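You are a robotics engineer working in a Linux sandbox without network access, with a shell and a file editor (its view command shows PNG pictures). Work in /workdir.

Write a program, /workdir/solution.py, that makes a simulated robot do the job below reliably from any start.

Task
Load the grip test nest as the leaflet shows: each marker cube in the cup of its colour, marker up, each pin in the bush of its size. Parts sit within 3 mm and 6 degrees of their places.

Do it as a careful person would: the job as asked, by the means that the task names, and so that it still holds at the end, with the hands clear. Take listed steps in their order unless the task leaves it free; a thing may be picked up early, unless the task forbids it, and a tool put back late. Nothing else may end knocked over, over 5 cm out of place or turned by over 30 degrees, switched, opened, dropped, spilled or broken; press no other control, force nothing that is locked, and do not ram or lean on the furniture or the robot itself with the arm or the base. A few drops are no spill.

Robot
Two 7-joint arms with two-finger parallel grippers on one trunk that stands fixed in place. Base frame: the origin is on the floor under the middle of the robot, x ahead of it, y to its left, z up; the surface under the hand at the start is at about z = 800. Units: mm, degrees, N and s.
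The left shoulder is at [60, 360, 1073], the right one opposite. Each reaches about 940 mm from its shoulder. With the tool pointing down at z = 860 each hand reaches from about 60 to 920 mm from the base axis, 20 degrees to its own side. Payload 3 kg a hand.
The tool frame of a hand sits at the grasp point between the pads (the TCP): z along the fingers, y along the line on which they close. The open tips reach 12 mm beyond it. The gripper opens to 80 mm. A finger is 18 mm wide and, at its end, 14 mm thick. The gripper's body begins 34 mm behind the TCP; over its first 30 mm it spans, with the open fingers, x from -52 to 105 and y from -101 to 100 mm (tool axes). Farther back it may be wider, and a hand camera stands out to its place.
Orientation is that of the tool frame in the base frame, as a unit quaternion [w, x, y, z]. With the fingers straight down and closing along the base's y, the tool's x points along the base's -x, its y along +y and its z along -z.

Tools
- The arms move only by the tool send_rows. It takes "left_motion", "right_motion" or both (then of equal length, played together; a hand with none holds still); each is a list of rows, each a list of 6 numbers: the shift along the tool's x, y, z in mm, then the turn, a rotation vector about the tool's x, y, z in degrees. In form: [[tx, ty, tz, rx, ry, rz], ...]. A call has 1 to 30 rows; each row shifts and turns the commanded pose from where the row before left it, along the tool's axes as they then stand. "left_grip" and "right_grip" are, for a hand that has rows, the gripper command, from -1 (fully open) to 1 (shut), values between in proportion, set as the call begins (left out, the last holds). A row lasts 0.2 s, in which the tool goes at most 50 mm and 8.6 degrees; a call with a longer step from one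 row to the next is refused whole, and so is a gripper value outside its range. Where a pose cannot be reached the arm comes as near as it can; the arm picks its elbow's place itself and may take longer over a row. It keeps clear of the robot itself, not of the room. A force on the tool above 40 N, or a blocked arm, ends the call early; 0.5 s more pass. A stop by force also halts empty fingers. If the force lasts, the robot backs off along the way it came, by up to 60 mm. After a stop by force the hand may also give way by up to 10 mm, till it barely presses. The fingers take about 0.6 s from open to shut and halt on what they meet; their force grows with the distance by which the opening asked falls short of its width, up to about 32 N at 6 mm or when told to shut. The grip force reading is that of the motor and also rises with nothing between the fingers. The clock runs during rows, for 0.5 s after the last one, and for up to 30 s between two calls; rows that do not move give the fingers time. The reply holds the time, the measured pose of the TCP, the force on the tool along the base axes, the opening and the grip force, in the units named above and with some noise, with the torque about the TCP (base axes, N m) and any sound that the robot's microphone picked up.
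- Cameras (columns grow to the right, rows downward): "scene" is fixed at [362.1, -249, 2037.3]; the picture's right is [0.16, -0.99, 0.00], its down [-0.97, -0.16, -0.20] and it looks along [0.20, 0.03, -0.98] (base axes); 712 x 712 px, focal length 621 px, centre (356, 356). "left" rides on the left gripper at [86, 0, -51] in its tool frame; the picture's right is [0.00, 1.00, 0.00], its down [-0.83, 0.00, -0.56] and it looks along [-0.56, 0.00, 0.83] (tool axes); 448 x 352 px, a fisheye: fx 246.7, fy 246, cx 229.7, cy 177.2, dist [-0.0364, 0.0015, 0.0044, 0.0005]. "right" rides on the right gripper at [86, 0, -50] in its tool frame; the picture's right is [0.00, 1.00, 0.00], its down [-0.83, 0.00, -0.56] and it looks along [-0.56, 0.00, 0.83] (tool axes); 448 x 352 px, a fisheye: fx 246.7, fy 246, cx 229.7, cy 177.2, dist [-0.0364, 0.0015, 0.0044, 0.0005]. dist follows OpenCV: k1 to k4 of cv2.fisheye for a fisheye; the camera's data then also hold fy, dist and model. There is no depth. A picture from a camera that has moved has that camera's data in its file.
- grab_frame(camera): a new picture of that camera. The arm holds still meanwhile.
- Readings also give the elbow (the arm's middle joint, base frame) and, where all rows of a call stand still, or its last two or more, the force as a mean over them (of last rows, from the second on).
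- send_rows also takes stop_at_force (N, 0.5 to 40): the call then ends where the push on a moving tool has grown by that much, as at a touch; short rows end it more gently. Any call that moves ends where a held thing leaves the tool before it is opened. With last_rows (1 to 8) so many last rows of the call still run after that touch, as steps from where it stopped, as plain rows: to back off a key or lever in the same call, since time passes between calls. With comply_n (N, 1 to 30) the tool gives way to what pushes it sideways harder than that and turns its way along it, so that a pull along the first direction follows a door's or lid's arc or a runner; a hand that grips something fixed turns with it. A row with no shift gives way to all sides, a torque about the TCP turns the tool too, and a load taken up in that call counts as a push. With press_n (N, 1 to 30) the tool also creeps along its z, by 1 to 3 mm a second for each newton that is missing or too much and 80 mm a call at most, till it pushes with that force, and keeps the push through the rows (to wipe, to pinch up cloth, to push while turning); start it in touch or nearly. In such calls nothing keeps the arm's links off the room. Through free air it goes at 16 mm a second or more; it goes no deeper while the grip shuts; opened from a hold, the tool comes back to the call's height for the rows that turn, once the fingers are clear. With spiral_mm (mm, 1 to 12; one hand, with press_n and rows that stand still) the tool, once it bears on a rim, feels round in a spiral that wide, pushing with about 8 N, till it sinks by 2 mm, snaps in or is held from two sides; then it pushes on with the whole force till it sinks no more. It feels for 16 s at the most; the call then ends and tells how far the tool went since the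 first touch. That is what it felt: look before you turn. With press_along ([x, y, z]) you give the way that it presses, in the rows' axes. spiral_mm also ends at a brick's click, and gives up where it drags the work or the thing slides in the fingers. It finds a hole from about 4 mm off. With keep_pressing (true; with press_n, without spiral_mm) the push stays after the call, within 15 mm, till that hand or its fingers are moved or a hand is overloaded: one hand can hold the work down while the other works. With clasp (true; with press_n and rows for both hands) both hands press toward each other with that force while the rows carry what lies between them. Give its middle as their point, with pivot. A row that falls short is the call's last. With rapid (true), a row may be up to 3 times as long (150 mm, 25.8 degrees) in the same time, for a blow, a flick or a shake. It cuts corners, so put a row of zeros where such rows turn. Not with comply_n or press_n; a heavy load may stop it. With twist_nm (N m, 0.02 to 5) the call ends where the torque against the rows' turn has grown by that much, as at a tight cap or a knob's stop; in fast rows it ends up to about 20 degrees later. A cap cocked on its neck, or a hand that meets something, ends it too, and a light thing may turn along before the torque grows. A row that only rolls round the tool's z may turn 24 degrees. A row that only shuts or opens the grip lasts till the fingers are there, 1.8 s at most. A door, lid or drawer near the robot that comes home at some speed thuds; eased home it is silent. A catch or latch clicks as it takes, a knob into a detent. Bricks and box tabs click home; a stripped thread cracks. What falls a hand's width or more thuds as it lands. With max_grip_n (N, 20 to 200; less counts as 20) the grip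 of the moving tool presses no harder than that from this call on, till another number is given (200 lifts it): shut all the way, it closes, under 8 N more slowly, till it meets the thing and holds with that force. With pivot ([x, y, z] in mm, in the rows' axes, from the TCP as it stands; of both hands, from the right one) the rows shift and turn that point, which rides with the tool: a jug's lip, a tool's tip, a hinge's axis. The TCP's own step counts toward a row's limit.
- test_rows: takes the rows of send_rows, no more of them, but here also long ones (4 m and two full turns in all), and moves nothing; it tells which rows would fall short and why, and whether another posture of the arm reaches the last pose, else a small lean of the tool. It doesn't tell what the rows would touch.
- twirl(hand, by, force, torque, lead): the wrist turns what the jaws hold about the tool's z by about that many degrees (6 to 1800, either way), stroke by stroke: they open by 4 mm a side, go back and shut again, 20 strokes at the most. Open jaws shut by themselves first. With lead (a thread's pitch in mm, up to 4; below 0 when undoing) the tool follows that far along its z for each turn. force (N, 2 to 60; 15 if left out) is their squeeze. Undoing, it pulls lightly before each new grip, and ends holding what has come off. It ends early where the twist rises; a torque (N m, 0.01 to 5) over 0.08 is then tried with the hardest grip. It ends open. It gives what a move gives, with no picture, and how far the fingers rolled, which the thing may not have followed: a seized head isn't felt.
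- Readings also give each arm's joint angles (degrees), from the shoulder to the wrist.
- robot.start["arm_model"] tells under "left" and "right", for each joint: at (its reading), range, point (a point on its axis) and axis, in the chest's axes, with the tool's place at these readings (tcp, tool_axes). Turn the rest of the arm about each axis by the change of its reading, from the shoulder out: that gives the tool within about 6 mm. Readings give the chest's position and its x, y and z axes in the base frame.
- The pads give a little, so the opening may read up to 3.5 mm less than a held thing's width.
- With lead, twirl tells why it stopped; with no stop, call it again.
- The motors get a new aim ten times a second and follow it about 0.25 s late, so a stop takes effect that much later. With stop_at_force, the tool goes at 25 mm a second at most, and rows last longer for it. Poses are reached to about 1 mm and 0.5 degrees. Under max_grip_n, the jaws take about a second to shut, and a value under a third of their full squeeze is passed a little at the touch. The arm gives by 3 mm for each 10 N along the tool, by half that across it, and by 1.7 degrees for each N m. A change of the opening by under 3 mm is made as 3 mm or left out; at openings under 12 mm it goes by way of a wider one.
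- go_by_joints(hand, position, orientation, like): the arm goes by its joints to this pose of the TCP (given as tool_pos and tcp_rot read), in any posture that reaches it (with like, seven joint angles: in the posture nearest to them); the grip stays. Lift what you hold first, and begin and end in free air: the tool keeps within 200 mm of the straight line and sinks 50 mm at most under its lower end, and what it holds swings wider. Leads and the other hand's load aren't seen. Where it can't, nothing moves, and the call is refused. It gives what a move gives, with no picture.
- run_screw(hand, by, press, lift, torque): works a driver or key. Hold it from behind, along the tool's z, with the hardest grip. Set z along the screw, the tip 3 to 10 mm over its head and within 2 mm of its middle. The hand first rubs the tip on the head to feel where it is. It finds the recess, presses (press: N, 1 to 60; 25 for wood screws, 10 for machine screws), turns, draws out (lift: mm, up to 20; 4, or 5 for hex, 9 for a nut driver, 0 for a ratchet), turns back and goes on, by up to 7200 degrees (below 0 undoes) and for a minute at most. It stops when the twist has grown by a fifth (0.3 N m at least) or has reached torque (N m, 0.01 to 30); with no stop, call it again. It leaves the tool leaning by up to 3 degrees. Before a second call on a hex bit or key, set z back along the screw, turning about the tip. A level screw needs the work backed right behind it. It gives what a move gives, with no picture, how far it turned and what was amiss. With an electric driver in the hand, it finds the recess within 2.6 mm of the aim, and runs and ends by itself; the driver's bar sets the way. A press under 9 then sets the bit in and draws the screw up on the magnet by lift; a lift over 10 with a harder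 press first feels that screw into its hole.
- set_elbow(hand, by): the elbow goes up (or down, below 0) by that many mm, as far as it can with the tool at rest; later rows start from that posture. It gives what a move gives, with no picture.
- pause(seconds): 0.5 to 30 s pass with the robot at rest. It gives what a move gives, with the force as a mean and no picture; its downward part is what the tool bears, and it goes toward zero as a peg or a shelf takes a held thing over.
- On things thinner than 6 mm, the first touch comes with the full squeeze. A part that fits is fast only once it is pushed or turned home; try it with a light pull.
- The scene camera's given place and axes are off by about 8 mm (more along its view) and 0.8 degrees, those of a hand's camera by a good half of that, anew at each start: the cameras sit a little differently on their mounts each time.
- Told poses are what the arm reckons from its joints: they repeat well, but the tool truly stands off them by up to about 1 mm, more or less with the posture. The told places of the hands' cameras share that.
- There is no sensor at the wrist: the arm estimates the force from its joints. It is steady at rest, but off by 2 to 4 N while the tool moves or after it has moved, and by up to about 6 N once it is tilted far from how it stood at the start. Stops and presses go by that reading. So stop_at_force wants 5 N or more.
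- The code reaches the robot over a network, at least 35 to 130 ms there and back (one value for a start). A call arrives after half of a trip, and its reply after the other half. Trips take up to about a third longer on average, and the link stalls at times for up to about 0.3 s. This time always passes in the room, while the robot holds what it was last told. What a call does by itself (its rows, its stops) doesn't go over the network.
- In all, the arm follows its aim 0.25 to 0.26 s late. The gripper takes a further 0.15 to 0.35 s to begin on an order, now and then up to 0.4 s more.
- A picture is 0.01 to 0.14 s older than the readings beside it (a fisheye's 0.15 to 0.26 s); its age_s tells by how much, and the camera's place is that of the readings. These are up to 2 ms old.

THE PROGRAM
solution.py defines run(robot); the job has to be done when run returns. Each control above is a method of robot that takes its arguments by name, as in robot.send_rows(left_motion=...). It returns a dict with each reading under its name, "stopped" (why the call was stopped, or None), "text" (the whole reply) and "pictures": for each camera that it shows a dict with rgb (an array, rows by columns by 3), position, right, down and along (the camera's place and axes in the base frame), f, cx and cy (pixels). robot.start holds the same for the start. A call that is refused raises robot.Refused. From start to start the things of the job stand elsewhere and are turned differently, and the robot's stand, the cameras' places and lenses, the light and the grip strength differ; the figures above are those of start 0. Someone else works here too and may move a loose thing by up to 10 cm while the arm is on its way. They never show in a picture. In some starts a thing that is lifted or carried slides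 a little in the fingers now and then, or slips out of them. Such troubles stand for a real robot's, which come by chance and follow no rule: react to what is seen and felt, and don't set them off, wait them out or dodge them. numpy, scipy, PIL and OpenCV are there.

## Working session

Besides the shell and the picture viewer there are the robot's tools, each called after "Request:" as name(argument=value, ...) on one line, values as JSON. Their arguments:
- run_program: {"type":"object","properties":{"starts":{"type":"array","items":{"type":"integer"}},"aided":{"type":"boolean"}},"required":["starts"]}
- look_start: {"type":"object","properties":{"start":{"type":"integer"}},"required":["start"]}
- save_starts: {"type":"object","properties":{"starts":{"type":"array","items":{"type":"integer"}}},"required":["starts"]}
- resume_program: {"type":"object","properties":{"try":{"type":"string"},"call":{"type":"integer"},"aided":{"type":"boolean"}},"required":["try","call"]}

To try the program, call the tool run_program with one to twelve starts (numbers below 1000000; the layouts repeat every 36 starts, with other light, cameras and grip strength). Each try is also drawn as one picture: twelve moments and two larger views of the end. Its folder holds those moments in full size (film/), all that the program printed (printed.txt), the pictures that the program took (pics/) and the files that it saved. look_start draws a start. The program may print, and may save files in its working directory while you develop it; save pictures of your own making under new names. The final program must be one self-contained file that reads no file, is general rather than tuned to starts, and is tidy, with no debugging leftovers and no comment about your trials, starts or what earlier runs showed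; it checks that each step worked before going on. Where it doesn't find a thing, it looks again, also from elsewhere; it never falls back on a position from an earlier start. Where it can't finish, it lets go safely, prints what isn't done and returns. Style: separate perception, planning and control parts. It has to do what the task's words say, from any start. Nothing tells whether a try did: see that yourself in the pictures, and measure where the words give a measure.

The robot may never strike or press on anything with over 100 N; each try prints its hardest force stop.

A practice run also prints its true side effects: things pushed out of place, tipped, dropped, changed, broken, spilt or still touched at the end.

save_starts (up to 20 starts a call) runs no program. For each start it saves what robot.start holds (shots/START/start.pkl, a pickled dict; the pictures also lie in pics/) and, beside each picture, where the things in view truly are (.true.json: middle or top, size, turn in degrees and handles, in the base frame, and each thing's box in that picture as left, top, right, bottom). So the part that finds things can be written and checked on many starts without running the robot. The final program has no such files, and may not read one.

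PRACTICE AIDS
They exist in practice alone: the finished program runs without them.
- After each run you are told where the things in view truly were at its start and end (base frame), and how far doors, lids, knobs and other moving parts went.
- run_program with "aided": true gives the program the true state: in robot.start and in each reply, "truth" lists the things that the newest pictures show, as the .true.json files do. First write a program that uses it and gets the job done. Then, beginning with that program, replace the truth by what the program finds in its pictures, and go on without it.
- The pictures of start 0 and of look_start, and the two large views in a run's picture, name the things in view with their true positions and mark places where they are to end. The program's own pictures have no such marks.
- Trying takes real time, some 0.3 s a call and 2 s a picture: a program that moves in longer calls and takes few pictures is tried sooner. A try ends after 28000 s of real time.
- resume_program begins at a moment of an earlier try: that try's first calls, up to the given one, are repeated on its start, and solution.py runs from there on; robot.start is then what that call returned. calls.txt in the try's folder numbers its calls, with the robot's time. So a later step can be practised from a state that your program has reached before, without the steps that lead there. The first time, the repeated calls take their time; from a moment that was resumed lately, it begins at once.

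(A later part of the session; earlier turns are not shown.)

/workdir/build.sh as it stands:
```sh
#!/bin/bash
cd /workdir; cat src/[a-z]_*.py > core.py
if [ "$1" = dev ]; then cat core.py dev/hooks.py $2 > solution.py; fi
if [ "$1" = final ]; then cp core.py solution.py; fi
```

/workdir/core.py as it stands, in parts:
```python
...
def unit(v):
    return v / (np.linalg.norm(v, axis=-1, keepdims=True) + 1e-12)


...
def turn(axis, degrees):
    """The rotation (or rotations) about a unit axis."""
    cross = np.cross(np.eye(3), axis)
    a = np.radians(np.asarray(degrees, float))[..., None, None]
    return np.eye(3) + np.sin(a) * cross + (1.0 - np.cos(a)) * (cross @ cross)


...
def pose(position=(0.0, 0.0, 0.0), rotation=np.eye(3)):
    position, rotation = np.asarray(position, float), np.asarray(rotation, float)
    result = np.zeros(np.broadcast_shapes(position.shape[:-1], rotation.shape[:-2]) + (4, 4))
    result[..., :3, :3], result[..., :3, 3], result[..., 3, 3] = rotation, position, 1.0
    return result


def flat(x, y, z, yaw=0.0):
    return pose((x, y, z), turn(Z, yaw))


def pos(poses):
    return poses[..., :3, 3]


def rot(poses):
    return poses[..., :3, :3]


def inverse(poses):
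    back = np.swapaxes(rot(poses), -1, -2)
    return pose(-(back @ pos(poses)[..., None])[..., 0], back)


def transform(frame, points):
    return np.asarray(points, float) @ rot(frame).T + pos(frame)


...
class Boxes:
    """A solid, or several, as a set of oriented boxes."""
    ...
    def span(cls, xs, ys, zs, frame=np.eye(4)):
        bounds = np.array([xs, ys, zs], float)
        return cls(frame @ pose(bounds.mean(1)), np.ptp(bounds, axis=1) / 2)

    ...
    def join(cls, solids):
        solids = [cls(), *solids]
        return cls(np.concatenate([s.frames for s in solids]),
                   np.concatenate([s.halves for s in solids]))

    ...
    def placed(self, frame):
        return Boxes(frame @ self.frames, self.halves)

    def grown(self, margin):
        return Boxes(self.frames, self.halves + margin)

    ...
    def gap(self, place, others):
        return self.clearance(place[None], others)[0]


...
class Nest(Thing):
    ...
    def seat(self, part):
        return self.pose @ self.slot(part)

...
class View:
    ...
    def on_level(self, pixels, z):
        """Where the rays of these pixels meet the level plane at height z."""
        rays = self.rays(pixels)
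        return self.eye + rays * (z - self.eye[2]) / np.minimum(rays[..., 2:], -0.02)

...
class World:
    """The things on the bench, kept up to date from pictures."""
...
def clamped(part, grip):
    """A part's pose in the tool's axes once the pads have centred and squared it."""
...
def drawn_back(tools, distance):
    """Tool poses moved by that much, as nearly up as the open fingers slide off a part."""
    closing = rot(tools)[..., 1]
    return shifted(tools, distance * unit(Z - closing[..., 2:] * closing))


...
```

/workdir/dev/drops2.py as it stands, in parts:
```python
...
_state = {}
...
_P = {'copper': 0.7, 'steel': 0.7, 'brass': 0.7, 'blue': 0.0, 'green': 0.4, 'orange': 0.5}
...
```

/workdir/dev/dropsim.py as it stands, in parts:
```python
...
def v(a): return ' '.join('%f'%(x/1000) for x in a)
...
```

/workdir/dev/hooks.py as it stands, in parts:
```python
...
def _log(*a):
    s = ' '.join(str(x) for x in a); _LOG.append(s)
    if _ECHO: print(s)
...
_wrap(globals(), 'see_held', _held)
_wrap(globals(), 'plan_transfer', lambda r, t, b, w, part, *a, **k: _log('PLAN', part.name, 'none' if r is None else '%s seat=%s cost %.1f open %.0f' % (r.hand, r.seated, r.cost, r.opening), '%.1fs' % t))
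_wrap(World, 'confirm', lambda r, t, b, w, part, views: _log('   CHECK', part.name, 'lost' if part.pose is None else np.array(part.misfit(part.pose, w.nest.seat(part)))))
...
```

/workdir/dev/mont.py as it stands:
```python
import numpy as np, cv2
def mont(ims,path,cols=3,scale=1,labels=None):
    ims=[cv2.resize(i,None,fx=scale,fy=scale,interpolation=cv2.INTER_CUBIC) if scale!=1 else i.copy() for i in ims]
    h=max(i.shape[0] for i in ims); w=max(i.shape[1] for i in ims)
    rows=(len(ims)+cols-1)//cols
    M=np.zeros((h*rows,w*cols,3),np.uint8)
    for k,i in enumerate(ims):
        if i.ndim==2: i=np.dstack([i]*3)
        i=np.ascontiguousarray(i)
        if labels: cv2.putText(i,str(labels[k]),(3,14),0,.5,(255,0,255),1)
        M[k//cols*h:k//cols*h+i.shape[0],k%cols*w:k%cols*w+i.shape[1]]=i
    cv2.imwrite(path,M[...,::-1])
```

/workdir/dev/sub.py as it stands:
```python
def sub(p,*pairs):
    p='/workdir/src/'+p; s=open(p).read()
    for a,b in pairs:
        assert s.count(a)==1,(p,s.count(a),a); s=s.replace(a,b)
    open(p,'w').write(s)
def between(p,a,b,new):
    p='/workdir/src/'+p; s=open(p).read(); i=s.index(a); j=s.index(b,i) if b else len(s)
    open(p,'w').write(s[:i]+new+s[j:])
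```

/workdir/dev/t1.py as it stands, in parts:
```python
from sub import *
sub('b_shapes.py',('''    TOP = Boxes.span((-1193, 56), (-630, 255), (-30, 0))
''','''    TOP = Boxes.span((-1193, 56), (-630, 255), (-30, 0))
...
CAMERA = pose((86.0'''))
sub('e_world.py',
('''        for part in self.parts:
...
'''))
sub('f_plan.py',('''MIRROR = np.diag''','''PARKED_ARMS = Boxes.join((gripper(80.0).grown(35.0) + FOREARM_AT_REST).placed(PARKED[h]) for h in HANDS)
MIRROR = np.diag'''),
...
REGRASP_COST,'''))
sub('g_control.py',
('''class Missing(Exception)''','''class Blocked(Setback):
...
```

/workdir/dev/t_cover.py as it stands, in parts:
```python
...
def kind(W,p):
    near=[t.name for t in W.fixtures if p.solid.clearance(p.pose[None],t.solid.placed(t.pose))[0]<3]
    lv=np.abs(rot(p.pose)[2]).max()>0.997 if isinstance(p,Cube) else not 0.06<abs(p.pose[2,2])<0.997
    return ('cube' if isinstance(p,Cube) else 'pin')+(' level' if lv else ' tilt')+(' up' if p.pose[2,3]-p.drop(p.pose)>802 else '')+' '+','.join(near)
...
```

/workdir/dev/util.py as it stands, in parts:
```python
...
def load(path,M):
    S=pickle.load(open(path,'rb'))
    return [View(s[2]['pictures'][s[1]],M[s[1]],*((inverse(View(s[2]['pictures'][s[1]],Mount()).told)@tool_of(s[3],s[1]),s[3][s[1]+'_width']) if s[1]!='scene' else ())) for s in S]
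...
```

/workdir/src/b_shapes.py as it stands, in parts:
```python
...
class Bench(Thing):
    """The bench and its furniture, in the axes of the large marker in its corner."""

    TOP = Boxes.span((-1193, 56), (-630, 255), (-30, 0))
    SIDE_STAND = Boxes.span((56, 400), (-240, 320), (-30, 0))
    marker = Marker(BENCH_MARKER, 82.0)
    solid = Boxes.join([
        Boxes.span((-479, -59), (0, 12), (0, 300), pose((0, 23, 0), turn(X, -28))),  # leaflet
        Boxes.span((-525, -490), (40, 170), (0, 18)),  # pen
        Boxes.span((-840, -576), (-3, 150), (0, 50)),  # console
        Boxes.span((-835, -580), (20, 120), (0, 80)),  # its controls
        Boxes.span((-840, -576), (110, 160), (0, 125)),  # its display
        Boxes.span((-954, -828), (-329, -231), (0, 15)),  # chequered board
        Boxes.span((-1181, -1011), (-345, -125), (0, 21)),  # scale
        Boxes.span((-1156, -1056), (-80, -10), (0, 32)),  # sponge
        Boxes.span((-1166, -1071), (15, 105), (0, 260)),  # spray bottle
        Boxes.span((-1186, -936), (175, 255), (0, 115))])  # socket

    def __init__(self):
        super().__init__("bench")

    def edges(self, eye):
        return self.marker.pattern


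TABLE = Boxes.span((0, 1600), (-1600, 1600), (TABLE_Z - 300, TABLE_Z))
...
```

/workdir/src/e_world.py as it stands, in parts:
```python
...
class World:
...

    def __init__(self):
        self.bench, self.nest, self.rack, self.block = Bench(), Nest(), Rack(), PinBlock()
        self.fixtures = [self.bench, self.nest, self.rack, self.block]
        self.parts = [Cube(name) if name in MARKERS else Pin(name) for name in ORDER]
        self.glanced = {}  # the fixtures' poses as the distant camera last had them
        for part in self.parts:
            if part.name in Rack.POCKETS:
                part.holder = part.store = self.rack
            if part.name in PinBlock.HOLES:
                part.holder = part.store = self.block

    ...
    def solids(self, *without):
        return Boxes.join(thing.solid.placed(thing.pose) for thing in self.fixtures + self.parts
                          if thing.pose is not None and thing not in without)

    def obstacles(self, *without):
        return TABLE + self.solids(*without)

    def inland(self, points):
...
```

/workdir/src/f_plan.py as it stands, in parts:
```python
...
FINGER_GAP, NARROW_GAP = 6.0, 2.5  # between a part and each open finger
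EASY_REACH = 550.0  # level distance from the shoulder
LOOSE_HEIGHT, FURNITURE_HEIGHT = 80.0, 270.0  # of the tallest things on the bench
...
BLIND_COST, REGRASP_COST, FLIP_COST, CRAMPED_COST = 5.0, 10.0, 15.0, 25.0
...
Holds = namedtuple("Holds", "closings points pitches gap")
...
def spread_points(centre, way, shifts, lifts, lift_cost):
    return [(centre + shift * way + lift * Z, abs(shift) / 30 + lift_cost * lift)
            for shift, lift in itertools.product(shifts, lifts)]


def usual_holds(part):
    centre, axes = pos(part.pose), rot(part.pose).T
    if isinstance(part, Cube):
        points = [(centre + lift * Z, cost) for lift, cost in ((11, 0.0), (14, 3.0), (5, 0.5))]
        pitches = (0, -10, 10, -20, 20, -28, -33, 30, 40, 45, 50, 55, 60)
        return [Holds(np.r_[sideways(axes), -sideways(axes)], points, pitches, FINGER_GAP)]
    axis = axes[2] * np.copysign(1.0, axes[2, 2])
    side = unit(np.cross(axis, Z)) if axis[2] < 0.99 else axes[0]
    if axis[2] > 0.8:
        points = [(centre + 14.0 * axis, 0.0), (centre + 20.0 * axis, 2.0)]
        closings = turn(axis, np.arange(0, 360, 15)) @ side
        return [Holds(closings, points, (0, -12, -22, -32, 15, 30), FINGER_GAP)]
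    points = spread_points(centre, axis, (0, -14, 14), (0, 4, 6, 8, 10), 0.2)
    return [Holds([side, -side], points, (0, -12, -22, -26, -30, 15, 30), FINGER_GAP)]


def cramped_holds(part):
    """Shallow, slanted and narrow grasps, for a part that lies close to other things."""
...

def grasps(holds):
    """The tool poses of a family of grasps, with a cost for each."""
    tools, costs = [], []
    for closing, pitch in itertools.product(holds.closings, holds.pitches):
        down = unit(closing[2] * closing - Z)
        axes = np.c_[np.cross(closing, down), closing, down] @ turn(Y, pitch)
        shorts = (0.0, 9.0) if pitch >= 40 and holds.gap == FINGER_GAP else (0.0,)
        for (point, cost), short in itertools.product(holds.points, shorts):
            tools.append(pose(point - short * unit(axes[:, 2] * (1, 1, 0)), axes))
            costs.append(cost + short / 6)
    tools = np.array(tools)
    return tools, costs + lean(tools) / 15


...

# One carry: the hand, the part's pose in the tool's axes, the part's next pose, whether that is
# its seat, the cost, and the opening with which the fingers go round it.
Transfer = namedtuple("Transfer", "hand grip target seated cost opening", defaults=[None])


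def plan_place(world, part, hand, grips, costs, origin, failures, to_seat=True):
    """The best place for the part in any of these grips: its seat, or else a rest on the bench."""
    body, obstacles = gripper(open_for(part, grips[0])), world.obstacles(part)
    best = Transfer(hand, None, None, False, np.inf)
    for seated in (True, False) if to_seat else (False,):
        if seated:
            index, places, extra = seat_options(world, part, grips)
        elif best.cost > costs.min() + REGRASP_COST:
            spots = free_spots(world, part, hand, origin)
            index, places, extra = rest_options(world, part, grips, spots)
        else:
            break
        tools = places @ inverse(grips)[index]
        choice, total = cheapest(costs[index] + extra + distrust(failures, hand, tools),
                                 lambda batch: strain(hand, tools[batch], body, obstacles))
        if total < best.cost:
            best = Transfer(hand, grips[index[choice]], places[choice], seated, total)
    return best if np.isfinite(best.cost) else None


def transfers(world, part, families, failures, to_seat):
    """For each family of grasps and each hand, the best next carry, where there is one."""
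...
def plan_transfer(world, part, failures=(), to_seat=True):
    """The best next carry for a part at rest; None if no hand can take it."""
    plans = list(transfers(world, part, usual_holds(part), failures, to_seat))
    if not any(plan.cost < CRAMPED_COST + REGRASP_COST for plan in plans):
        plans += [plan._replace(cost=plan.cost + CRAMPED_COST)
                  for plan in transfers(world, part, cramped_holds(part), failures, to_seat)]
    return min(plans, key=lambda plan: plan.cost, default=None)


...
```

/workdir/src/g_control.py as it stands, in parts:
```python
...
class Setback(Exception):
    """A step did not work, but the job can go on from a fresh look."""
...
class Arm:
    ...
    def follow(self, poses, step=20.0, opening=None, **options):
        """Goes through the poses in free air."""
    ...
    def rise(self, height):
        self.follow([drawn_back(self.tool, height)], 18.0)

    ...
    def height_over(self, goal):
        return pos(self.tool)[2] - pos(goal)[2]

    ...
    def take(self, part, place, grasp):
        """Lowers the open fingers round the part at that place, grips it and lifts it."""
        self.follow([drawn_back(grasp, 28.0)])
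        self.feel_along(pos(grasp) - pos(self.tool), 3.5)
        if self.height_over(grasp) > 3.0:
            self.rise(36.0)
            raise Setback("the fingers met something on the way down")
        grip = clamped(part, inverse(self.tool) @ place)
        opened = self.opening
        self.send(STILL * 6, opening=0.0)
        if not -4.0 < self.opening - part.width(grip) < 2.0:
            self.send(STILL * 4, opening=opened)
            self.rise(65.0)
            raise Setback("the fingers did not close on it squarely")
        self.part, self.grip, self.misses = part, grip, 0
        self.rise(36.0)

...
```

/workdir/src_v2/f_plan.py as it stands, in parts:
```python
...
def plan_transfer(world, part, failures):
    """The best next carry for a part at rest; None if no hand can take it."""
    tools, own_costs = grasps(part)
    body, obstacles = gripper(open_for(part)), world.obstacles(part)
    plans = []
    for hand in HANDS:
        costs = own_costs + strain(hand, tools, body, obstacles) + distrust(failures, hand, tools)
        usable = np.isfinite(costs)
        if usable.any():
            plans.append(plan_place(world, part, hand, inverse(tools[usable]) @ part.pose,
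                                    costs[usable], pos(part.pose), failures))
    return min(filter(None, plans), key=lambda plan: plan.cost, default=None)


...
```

View /workdir/v/a.png

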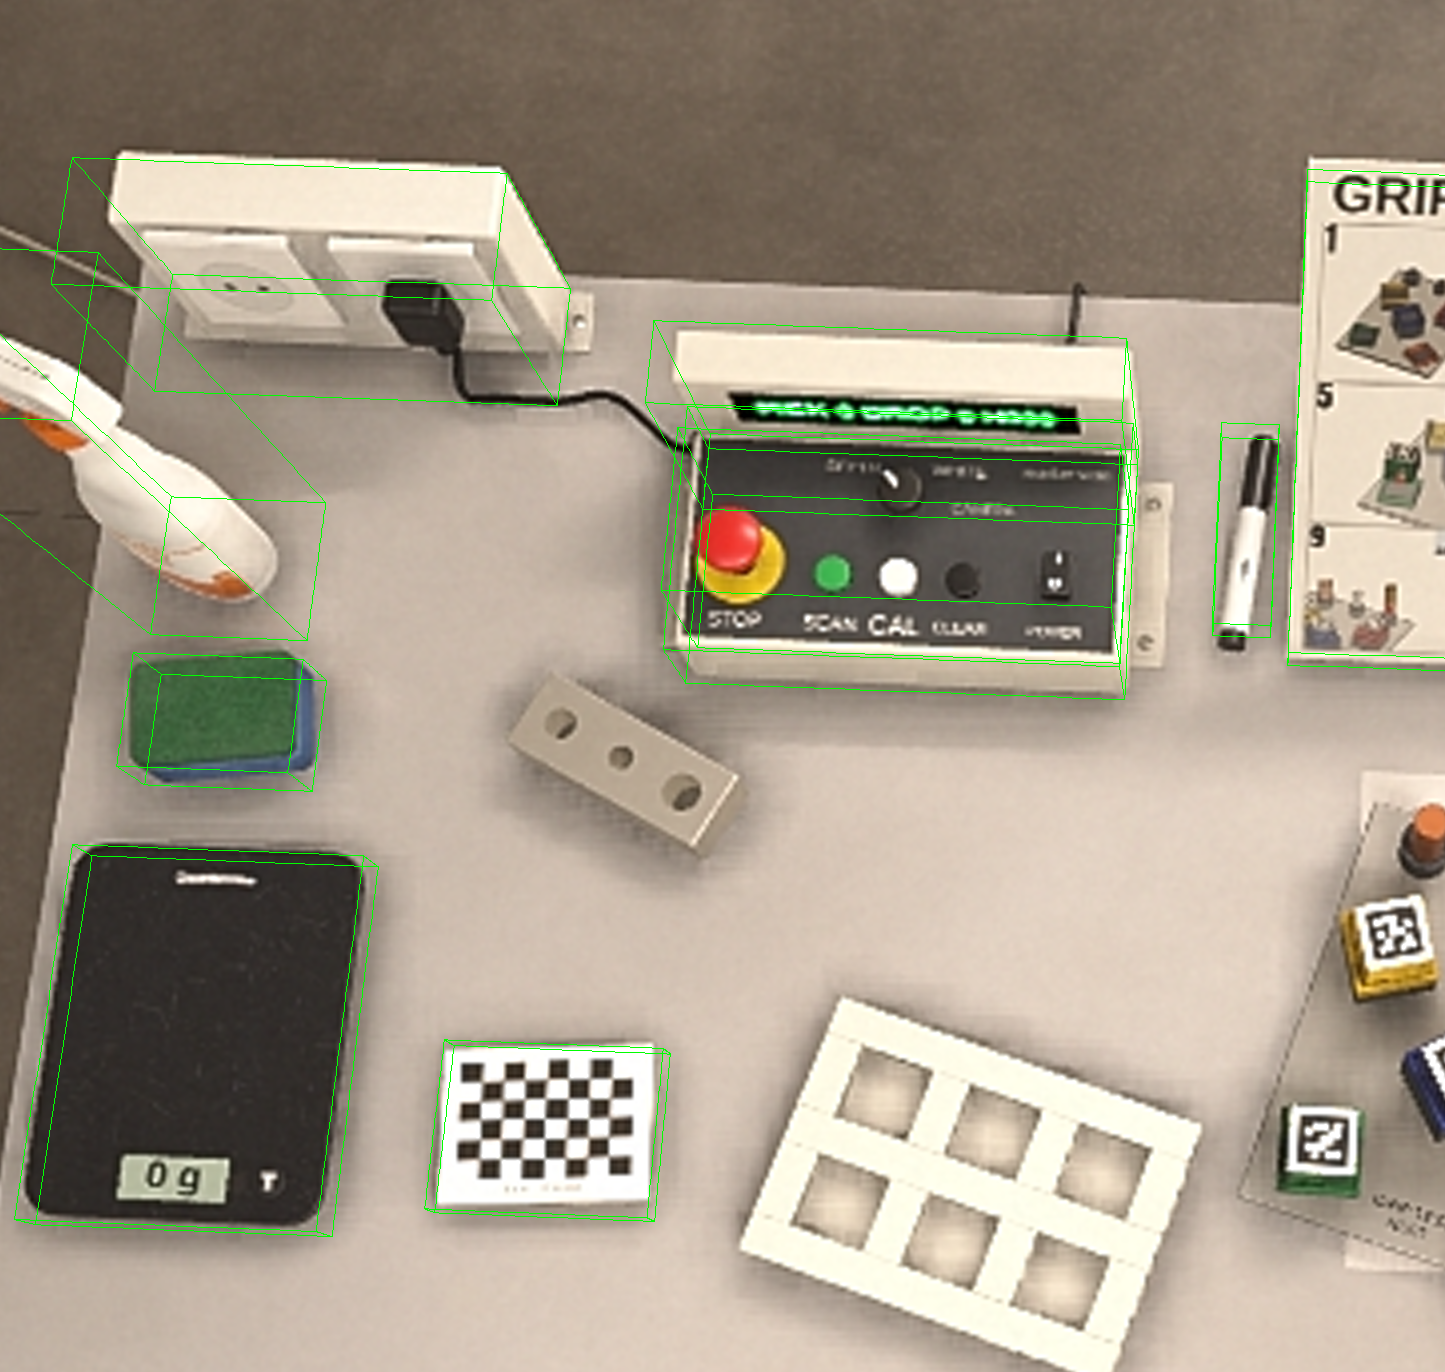

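```bash
cd /workdir/dev && export OMP_NUM_THREADS=1 OPENBLAS_NUM_THREADS=1 && cat > t_f2.py <<'E'
from util import *
V=pickle.load(open('/tmp/f.pkl','rb')); v=[x for x in V.values() if x.fisheye is None][0]
B=flat(757+126.5,-745+139,800,-90)
def b(px,py,z): return transform(inverse(B),v.on_level((np.array([px+175,py+321])+.5)/4-.5,z))
print('pen',b(1230,650,808),b(1266,436,808),'width',b(1233,560,808),b(1260,564,808))
print('board',[b(*p,815) for p in ((446,1046),(655,1043),(647,1196),(436,1205))])
print('console foot',b(690,678,800),b(1124,694,800),'top',b(677,640,850),b(1124,660,850))
print('leaflet foot',b(1290,660,800))
print('sponge',[b(*p,800) for p in ((160,782),(314,768),(320,675))])
print('tare',b(268,1181,821))
E
timeout 100 python t_f2.py; cat t_cover.py; sed -n 1,40p t_why.py; ls /tmp/*.pkl
```

```text
pen [-513.68   27.52    8.  ] [-497.56  167.53    8.  ] width [-514.31   85.4     8.  ] [-497.91   83.46    8.  ]
board [array([-952.38, -234.84,   15.  ]), array([-832.81, -228.28,   15.  ]), array([-828.94, -316.85,   15.  ]), array([-947.56, -326.76,   15.  ])]
console foot [-837.54    0.07    0.  ] [-576.29    0.33    0.  ] top [-832.27    2.85   50.  ] [-573.35    0.91   50.  ]
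leaflet foot [-477.54   26.      0.  ]
sponge [array([-1146.85,   -78.08,     0.  ]), array([-1056.32,   -65.67,     0.  ]), array([-1060.11,    -6.92,     0.  ])]
tare [-1041.33  -317.76    21.  ]
from dropsim import *
from collections import Counter
import time, multiprocessing as mp
def kind(W,p):
    near=[t.name for t in W.fixtures if p.solid.clearance(p.pose[None],t.solid.placed(t.pose))[0]<3]
    lv=np.abs(rot(p.pose)[2]).max()>0.997 if isinstance(p,Cube) else not 0.06<abs(p.pose[2,2])<0.997
    return ('cube' if isinstance(p,Cube) else 'pin')+(' level' if lv else ' tilt')+(' up' if p.pose[2,3]-p.drop(p.pose)>802 else '')+' '+','.join(near)
def one(n):
    s,i,P=D[n]; W,p=staged(s,i); p.pose=P; W.set_holder(p,None); k=kind(W,p); t=time.time()
    pl=plan_transfer(W,p,[]); return n,k,None if pl is None else pl.cost,time.time()-t
D=pickle.load(open('drops.pkl','rb'))
if __name__=='__main__':
    idx=[n for n in range(len(D)) if D[n][2][2,3]>790]
    if len(sys.argv)>1: idx=pickle.load(open(sys.argv[1],'rb'))
    R=mp.Pool(2).map(one,idx,8); A=Counter(r[1] for r in R); F=Counter(r[1] for r in R if r[2] is None)
    print(len(R),'none',sum(F.values()),'max t %.1f'%max(r[3] for r in R)); print('; '.join('%s %d/%d'%(k,F[k],c) for k,c in A.most_common() if F[k] or c>25))
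    pickle.dump([r[0] for r in R if r[2] is None],open('none2.pkl' if len(sys.argv)>1 else 'none.pkl','wb'))
from t_cover import *
N=pickle.load(open(sys.argv[1],'rb')); why=Counter(); im=np.full((560,1300,3),255,np.uint8)
maps=[lambda e:np.c_[(e[:,0]+1200)*0.58,(260-e[:,1])*0.58].astype(np.int32),lambda e:np.c_[1020+e[:,0]*1.3,280-e[:,1]*1.3].astype(np.int32)]
def poly(k,e,col,w=1):
    if k==0 or np.abs(e[:,:2]).max()<210: cv2.polylines(im,[maps[k](e)],False,col,w)
sq=np.array([[1,1,0],[1,-1,0],[-1,-1,0],[-1,1,0],[1,1,0]])
for n in N:
    s,i,P=D[n]; W,p=staged(s,i); p.pose=P; W.set_holder(p,None)
    G=[(grasps(h)[0],h.gap) for h in cramped_holds(p)]; T=np.concatenate([g[0] for g in G])
    c=np.concatenate([gripper(p.width(inverse(t[0])@P)+2*g).clearance(t,W.obstacles(p))>0.75 for t,g in G])
    for u in W.contents(W.nest): u.pose=None
    if plan_transfer(W,p,[]): why['unload']+=1; continue
    r=np.any([np.isfinite(strain(h,T,Boxes.span((0,1),(0,1),(0,1)),TABLE.placed(pose(-500*Z)))) for h in HANDS],0)
    k='clear' if not c.any() else 'reach' if not r.any() else 'both' if not (c&r).any() else 'place'; why[k]+=1; print(n,s,p.name,k,pos(P).round(),end='; ')
    col={'clear':(0,0,255),'reach':(255,0,0),'both':(255,0,255),'place':(0,160,0)}[k]
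    for a,F in enumerate((W.bench.pose,W.nest.pose)):
        L=inverse(F)@P; poly(a,transform(L,[[0,0,30],[0,0,-30]]) if isinstance(p,Pin) else pos(L)+sq*3,col,2)
for a,S in enumerate((Bench.solid,W.nest.solid)):
    for F,h in zip(S.frames,S.halves): poly(a,transform(F,sq*h),(0,0,0))
cv2.imwrite('../v/a.png',im); print(why)
/tmp/f.pkl
/tmp/h3.pkl
/tmp/h5.pkl
```

```bash
cd /workdir/dev && export OMP_NUM_THREADS=1 OPENBLAS_NUM_THREADS=1 && cat > e.py <<'E'
from sub import *
between('b_shapes.py',"    solid = Boxes.join([\n        Boxes.span((-479","    def __init__(self):\n        super().__init__(\"bench\")",
'''    MARGIN = 12.0  # by which the outlines below may be too wide
    solid = Boxes.join([
        Boxes.span((-484, -54), (0, 40), (0, 300), pose((0, 23, 0), turn(X, -28))),  # leaflet
        Boxes.span((-13, 13), (-75, 75), (0, 17), flat(-506, 97, 0, -6.5)),  # pen
        Boxes.span((-842, -570), (-6, 150), (0, 50)),  # console
        Boxes.span((-835, -580), (20, 120), (0, 80)),  # its controls
        Boxes.span((-842, -570), (110, 160), (0, 125)),  # its display
        Boxes.span((-65, 65), (-50, 50), (0, 15), flat(-891, -277, 0, 4)),  # chequered board
        Boxes.span((-1186, -1006), (-348, -118), (0, 18)),  # scale
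        Boxes.span((-1065, -1017), (-343, -295), (0, 26)),  # its button
        Boxes.span((-1156, -1052), (-80, -4), (0, 32)),  # sponge
        Boxes.span((-1166, -1071), (15, 105), (0, 260)),  # spray bottle
        Boxes.span((-1186, -936), (175, 255), (0, 115))])  # socket

''')
sub('e_world.py',
('''    def obstacles(self, *without):
        return TABLE + self.solids(*without)
''','''    def obstacles(self, part=None):
        """All but the part; the furniture's outline draws back from where the part lies."""
        if part is None or part.pose is None:
            return TABLE + self.solids()
        furniture = self.bench.solid.placed(self.bench.pose)
        overlap = np.clip(-part.solid.gap(part.pose, furniture), 0.0, self.bench.MARGIN)
        return TABLE + self.solids(part, self.bench) + furniture.grown(-overlap * (X + Y))
'''))
sub('g_control.py',("self.follow([drawn_back(grasp, 28.0)])","self.follow([drawn_back(grasp, 55.0)])"),
("""            self.rise(36.0)
            raise Setback("the fingers met""","""            self.rise(65.0 - self.height_over(grasp))
            raise Setback("the fingers met"""))
E
python e.py && ../build.sh dev && cat dropsim.py | head -70
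```

```text
"""resting poses of dropped parts, from a toy model made of my own boxes"""
from util import *
from t_plan import true_world
import mujoco
def staged(s,i):
    W=true_world(s)
    for p in W.parts[:i]: p.pose=W.nest.seat(p); W.set_holder(p,W.nest)
    return W,W.parts[i]
def q(R): x,y,z,w=Rotation.from_matrix(R).as_quat(); return '%f %f %f %f'%(w,x,y,z)
def v(a): return ' '.join('%f'%(x/1000) for x in a)
def model(W,p):
    B=W.solids(p)+(W.bench.TOP+W.bench.SIDE_STAND).placed(W.bench.pose)
    g=''.join('<geom type="box" pos="%s" quat="%s" size="%s"/>'%(v(pos(F)),q(rot(F)),v(h)) for F,h in zip(B.frames,B.halves))
    own='type="box" size=".019 .019 .019" density="700"' if isinstance(p,Cube) else 'type="cylinder" size="%s" density="8000"'%v((p.radius,30))
    return mujoco.MjModel.from_xml_string('<mujoco><option timestep="0.002" cone="elliptic"/><default><geom condim="6" friction="0.5 0.002 0.0005" solref="0.006 0.8"/></default><worldbody>%s<body><freejoint/><geom %s/></body></worldbody></mujoco>'%(g,own))
if __name__=='__main__':
    rng=np.random.default_rng(0); out=[]; dist=[]
    for s in range(36):
        for i in range(8):
            W,p=staged(s,i); m=model(W,p); d=mujoco.MjData(m); a,b=pos(p.pose),pos(W.nest.seat(p)); obs=W.obstacles(p)
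            for k in range(4):
                u=rng.random()*(0.15 if k==0 else 1); c=a+(b-a)*u+rng.normal(0,3+25*np.sin(np.pi*u),3); c[2]=rng.uniform(870,950)
                R=from_rotvec(rng.normal(0,4,3))@turn(Z,rng.normal(0,40*u+2))@rot(p.pose)
                while p.solid.clearance(pose(c,R)[None],obs)[0]<8: c[2]+=5
                mujoco.mj_resetData(m,d); d.qpos[:3]=c/1000; d.qpos[3:]=np.array(q(R).split(),float); d.qvel[:3]=unit(b-a)*0.15*min(1,u*5)*rng.random(); d.qvel[3:]=rng.normal(0,1,3)
                mujoco.mj_step(m,d,1500); w,x,y,z=d.qpos[3:]
                dist.append((i,np.hypot(*(d.qpos[:2]*1000-c[:2])))); out.append((s,i,pose(d.qpos[:3]*1000,Rotation.from_quat([x,y,z,w]).as_matrix())))
    pickle.dump(out,open('drops.pkl','wb')); print(len(out),'fell',sum(o[2][2,3]<790 for o in out))
    print(np.percentile([x for i,x in dist if i>4],(25,50,75,95)))
```

```bash
cd /workdir/dev && export OMP_NUM_THREADS=1 OPENBLAS_NUM_THREADS=1 && grep -n "def true_world" -A16 t_plan.py && python - <<'E'
s=open('dropsim.py').read()
s=s.replace("    B=W.solids(p)+","    B=W.solids(p,W.bench)+TRUE.placed(W.bench.pose)+")
s=s.replace("def q(R)","""TRUE=Boxes.join([Boxes.span((-479,-59),(0,40),(0,300),pose((0,26,0),turn(X,-28))),Boxes.span((-8,8),(-70,70),(0,16),flat(-505.6,97.5,0,-6.5)),
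 Boxes.span((-837,-576),(0,150),(0,50)),Boxes.span((-837,-576),(110,160),(0,125)),Boxes.span((-60,60),(-45,45),(0,15),flat(-891,-277,0,4)),
 Boxes.span((-1181,-1011),(-343,-123),(0,18)),Boxes.span((-1150,-1057),(-74,-8),(0,32)),Boxes.span((-1150,-1090),(30,90),(0,260)),Boxes.span((-1170,-936),(200,255),(0,115))])
def q(R)""")
s=s.replace("for k in range(4):","for k in range(3 if i<5 else 8):").replace("rng.random()*(0.15 if k==0 else 1)","rng.random()*(0.15 if k%4==0 else 1)")
open('dropsim.py','w').write(s)
s=open('t_cover.py').read()
s=s.replace("k=kind(W,p); t=time.time()","k=kind(W,p); t=time.time(); r=np.random.default_rng(n); W.bench.pose=W.bench.pose@flat(*r.normal(0,2,2),0,r.normal(0,.35))")
open('t_cover.py','w').write(s)
E
timeout 280 python dropsim.py
```

```text
3:def true_world(s):
4-    T=truth(s); W=World(); P={p.name:p for p in W.parts}
5-    t=lambda n,z=None: flat(*T[n]['centre'][:2],T[n]['centre'][2] if z is None else z,T[n]['yaw'])
6-    W.nest.pose=t('grip test nest',800)
7-    for p in W.parts: p.pose=t(p.name+(' marker cube' if p.name in MARKERS else ' pin'))
8-    W.bench.pose=flat(*(pos(P['blue'].pose)[:2]+(128,139)),800,-90)
9-    W.rack.pose=P['green'].pose@inverse(W.rack.slot(P['green'])); W.block.pose=P['steel'].pose@inverse(W.block.slot(P['steel']))
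10-    return W
11-def show(h,tool,W,p):
12-    room,q7=posture(h,tool[None]); c=gripper(open_for(p)).clearance(tool[None],W.obstacles(p))[0]
13-    return '%s y%4.0f p%3.0f rm%3.0f q%4.0f c%2.0f'%(pos(tool).round().astype(int),*tool_angles(rot(tool))[:2],room[0],q7[0],c)
14-def play(W,p,verbose=True):
15-    out=[]
16-    for k in range(6):
17-        t0=time.time(); pl=plan_transfer(W,p,[]); dt=time.time()-t0
18-        if pl is None: out.append('NONE'); print('  NO PLAN',p.name); break
19-        if verbose: print('  %-6s %s %s -> %s %s cost %.1f %.1fs'%(p.name,pl.hand[0],show(pl.hand,p.pose@inverse(pl.grip),W,p),show(pl.hand,pl.target@inverse(pl.grip),W,p),'SEAT' if pl.seated else 'rest',pl.cost,dt))
1404 fell 0
[ 9.6  39.77 49.83 73.92]
```

```bash
cd /workdir/dev && export OMP_NUM_THREADS=1 OPENBLAS_NUM_THREADS=1 && timeout 560 python t_cover.py
```

```text
1404 none 67 max t 5.7
pin level  21/509; cube level  0/185; pin level up pin block 0/117; cube level up rack 0/116; cube tilt up rack 0/103; pin level up nest 30/67; cube level up nest 0/63; pin level up rack 0/35; pin level bench 10/31; pin level rack 4/11; pin tilt up nest 1/8; pin tilt bench,pin block 1/2
```

```bash
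cd /workdir/dev && export OMP_NUM_THREADS=1 OPENBLAS_NUM_THREADS=1 && sed -i 's/    G=\[(grasps/    r=np.random.default_rng(n); W.bench.pose=W.bench.pose@flat(*r.normal(0,2,2),0,r.normal(0,.35))\n    G=[(grasps/' t_why.py && timeout 560 python t_why.py none.pkl
```

```text
Traceback (most recent call last):
  File "/workdir/dev/t_why.py", line 13, in <module>
    if plan_transfer(W,p,[]): why['unload']+=1; continue
       ~~~~~~~~~~~~~^^^^^^^^
  File "/workdir/core.py", line 1674, in plan_transfer
    for plan in transfers(world, part, cramped_holds(part), failures, to_seat)]
                ~~~~~~~~~^^^^^^^^^^^^^^^^^^^^^^^^^^^^^^^^^^^^^^^^^^^^^^^^^^^^^
  File "/workdir/core.py", line 1663, in transfers
    plan = plan_place(world, part, hand, grips[usable], costs[usable], pos(part.pose),
  File "/workdir/core.py", line 1635, in plan_place
    index, places, extra = seat_options(world, part, grips)
                           ~~~~~~~~~~~~^^^^^^^^^^^^^^^^^^^^
  File "/workdir/core.py", line 1565, in seat_options
    loaded = Boxes.join(other.solid.placed(other.pose) for other in world.contents(world.nest))
  File "/workdir/core.py", line 134, in join
    solids = [cls(), *solids]
             ^^^^^^^^^^^^^^^^
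  File "/workdir/core.py", line 1565, in <genexpr>
    loaded = Boxes.join(other.solid.placed(other.pose) for other in world.contents(world.nest))
                        ~~~~~~~~~~~~~~~~~~^^^^^^^^^^^^
  File "/workdir/core.py", line 142, in placed
    return Boxes(frame @ self.frames, self.halves)
                 ~~~~~~^~~~~~~~~~~~~
ValueError: matmul: Input operand 0 does not have enough dimensions (has 0, gufunc core with signature (n?,k),(k,m?)->(n?,m?) requires 1)
```

View /workdir/v/a.png

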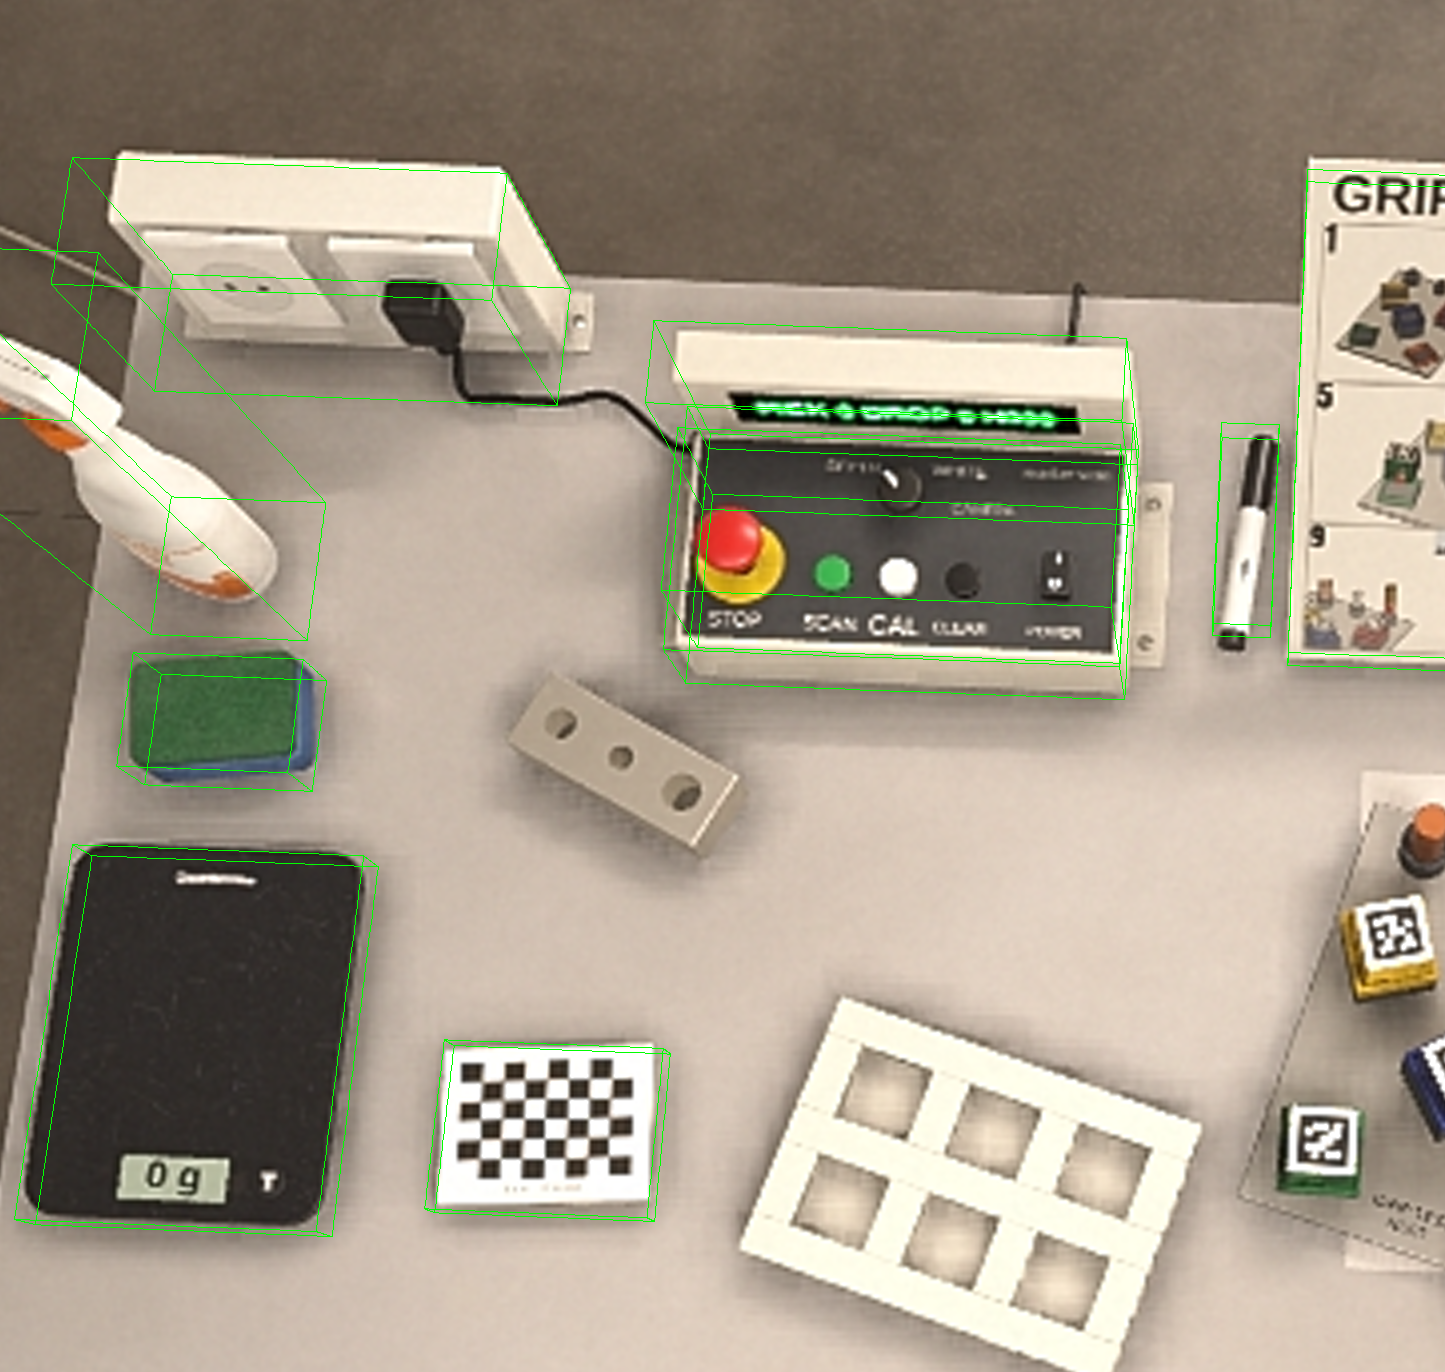

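```bash
cd /workdir/dev && export OMP_NUM_THREADS=1 OPENBLAS_NUM_THREADS=1 && sed -i 's/for u in W.contents(W.nest): u.pose=None/for u in W.contents(W.nest): W.forget(u)/' t_why.py && timeout 560 python t_why.py none.pkl
```

```text
107 2 steel clear [ 771. -258.  815.]; 261 6 steel clear [738. 184. 806.]; 263 6 steel clear [846. 203. 807.]; 306 7 brass clear [ 744. -279.  817.]; 346 8 brass clear [884. -62. 809.]; 408 10 copper both [ 931. -231.  811.]; 465 11 brass reach [911.  -1. 809.]; 524 13 copper clear [787.  93. 810.]; 539 13 brass clear [ 713. -297.  816.]; 582 14 brass clear [ 797. -315.  817.]; 605 15 copper clear [782. 210. 811.]; 700 17 brass clear [785. -30. 808.]; 717 18 copper clear [806.  42. 825.]; 718 18 copper clear [811. -53. 811.]; 726 18 steel clear [ 812. -120.  807.]; 734 18 brass clear [804.  16. 808.]; 795 20 copper both [912. 136. 811.]; 849 21 steel both [ 920. -199.  807.]; 855 21 brass clear [ 935. -292.  809.]; 883 22 steel clear [ 832. -214.  806.]; 890 22 brass clear [ 822. -410.  808.]; 922 23 steel clear [850. -10. 807.]; 935 23 brass clear [811.  76. 809.]; 966 24 steel clear [808. 148. 807.]; 1029 26 copper clear [823. 270. 810.]; 1069 27 copper clear [779. -45. 811.]; 1091 27 brass clear [777. -54. 808.]; 1186 30 copper both [ 948. -250.  811.]; Counter({'unload': 39, 'clear': 23, 'both': 4, 'reach': 1})
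```

View /workdir/v/a.png

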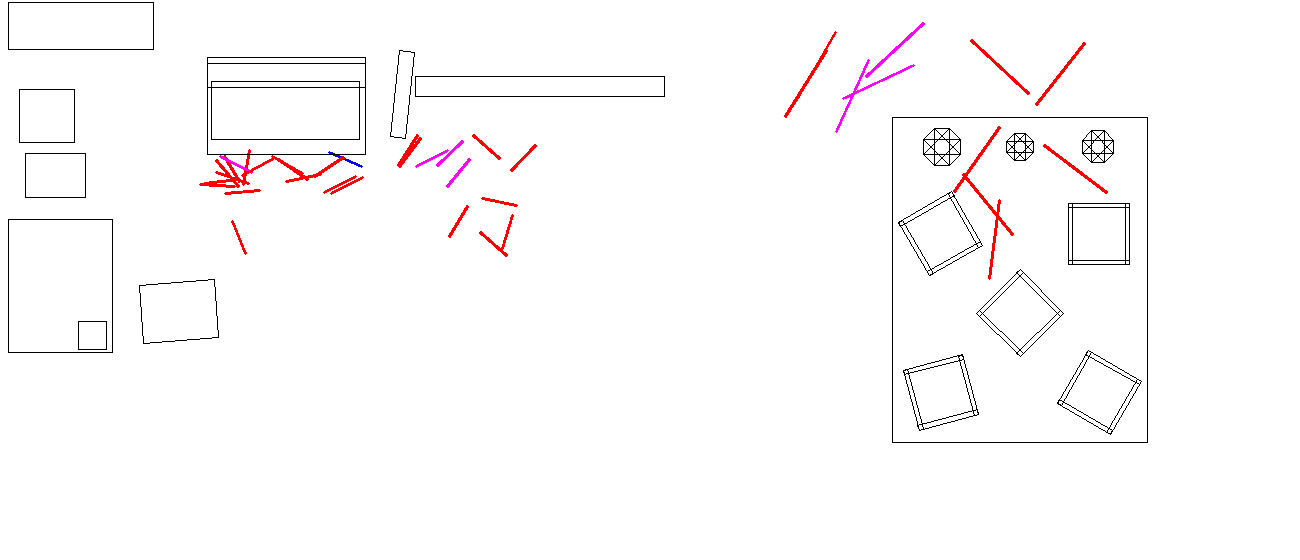

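```bash
cd /workdir/dev && export OMP_NUM_THREADS=1 OPENBLAS_NUM_THREADS=1 && cat > e.py <<'E'
from sub import *
sub('f_plan.py',
('''def grasps(holds):''','''def skewed_holds(part):
    """Grasps at a slant to a lying pin, which the closing fingers turn square to them."""
    centre, axis = pos(part.pose), rot(part.pose)[:, 2]
    if isinstance(part, Cube) or abs(axis[2]) > 0.3:
        return []
    points = spread_points(centre, axis, (0, -9, 9, -18, 18), (4, 7, 10), 0.2)
    families = []
    for skew in (12.0, 24.0, 36.0, 48.0):
        closings = turn(Z, [skew, -skew, 180 + skew, 180 - skew]) @ unit(np.cross(axis, Z))
        span = (part.radius + 9.5 * np.sin(np.radians(skew))) / np.cos(np.radians(skew))
        slanted = [(point, cost + skew / 6) for point, cost in points]
        families.append(Holds(closings, slanted, CRAMPED_PITCHES, span - part.radius + NARROW_GAP))
    return families


def grasps(holds):'''),
('''    centre, axes = pos(part.pose), rot(part.pose).T
    pitches = (0, -10, 10, -20, 20, -30, 30, 45)
''','''    centre, axes, pitches = pos(part.pose), rot(part.pose).T, CRAMPED_PITCHES
'''),
('''EASY_REACH = 550.0''','''CRAMPED_PITCHES = (0, -10, 10, -20, 20, -30, 30, 45)
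EASY_REACH = 550.0'''),
('''    plans = list(transfers(world, part, usual_holds(part), failures, to_seat))
    if not any(plan.cost < CRAMPED_COST + REGRASP_COST for plan in plans):
        plans += [plan._replace(cost=plan.cost + CRAMPED_COST)
                  for plan in transfers(world, part, cramped_holds(part), failures, to_seat)]
''','''    plans = []
    for rank, holds in enumerate((usual_holds, cramped_holds, skewed_holds)):
        if not any(plan.cost < rank * CRAMPED_COST + REGRASP_COST for plan in plans):
            plans += [plan._replace(cost=plan.cost + rank * CRAMPED_COST)
                      for plan in transfers(world, part, holds(part), failures, to_seat)]
'''),
('''                plan = plan_place(world, part, hand, grips[usable], costs[usable], pos(part.pose),
                                  failures, to_seat)
                if plan:
                    yield plan._replace(opening=opening)
''','''                held = np.array([clamped(part, grip) for grip in grips[usable]])
                place = plan_place(world, part, hand, held, costs[usable], pos(part.pose),
                                   failures, to_seat)
                if place:
                    yield Transfer(hand, grips[usable[place.index]], opening, place.cost)
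'''),
('''# One carry: the hand, the part's pose in the tool's axes, the part's next pose, whether that is
# its seat, the cost, and the opening with which the fingers go round it.
Transfer = namedtuple("Transfer", "hand grip target seated cost opening", defaults=[None])
''','''# Where a held part goes next: which grip it takes, the part's pose, whether that is its seat.
Placing = namedtuple("Placing", "index target seated cost")
# How a part is picked up: the hand, the part's pose in the tool's axes, the fingers' opening.
Transfer = namedtuple("Transfer", "hand grip opening cost")
'''),
("    best = Transfer(hand, None, None, False, np.inf)\n","    best = Placing(None, None, False, np.inf)\n"),
("best = Transfer(hand, grips[index[choice]], places[choice], seated, total)","best = Placing(index[choice], places[choice], seated, total)"),
)
E
python e.py && sed -i "s/'%s seat=%s cost %.1f open %.0f' % (r.hand, r.seated, r.cost, r.opening)/'%s cost %.1f open %.0f' % (r.hand, r.cost, r.opening)/" hooks.py && ../build.sh dev && timeout 560 python t_cover.py none.pkl && timeout 300 python t_why.py none2.pkl
```

```text
67 none 40 max t 3.9
pin level up nest 29/30; pin level  4/21; pin level bench 4/10; pin level rack 1/4; pin tilt bench,pin block 1/1; pin tilt up nest 1/1
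261 6 steel clear [738. 184. 806.]; 465 11 brass reach [911.  -1. 809.]; 700 17 brass clear [785. -30. 808.]; 717 18 copper clear [806.  42. 825.]; 718 18 copper clear [811. -53. 811.]; 795 20 copper both [912. 136. 811.]; Counter({'unload': 34, 'clear': 4, 'reach': 1, 'both': 1})
```

```bash
cd /workdir && cat > dev/skew.py <<'E'

World.to_do = lambda s: [p for p in s.parts[5:] if p.holder is not s.nest]
_P.update(copper=1, steel=1, brass=1)
def _spot(rng, w, part, hand): return 'console', transform(w.bench.pose, [rng.uniform(-720, -560), rng.uniform(-110, -75), 0])
_pt = plan_transfer; _n = [0]
def plan_transfer(world, part, failures=(), to_seat=True):
    fam = skewed_holds(part)
    if fam and _state.get('sk' + part.name, 0) < 2:
        _state['sk' + part.name] = _state.get('sk' + part.name, 0) + 1
        for k in range(4):
            _n[0] += 1; plans = list(transfers(world, part, [fam[3 - _n[0] % 3]], failures, to_seat))
            if plans:
                p = min(plans, key=lambda p: p.cost); _log('PLAN skew', part.name, p.hand, 'open %.0f' % p.opening, 'skew %.0f' % np.degrees(np.arcsin(abs(p.grip[1, 2])))); return p
    return _pt(world, part, failures, to_seat)
E
./build.sh dev "dev/drops2.py dev/skew.py" ; cat core.py dev/hooks.py dev/drops2.py dev/skew.py > solution.py; python -c "import ast;ast.parse(open('solution.py').read())"
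```

```text
(no output)
```

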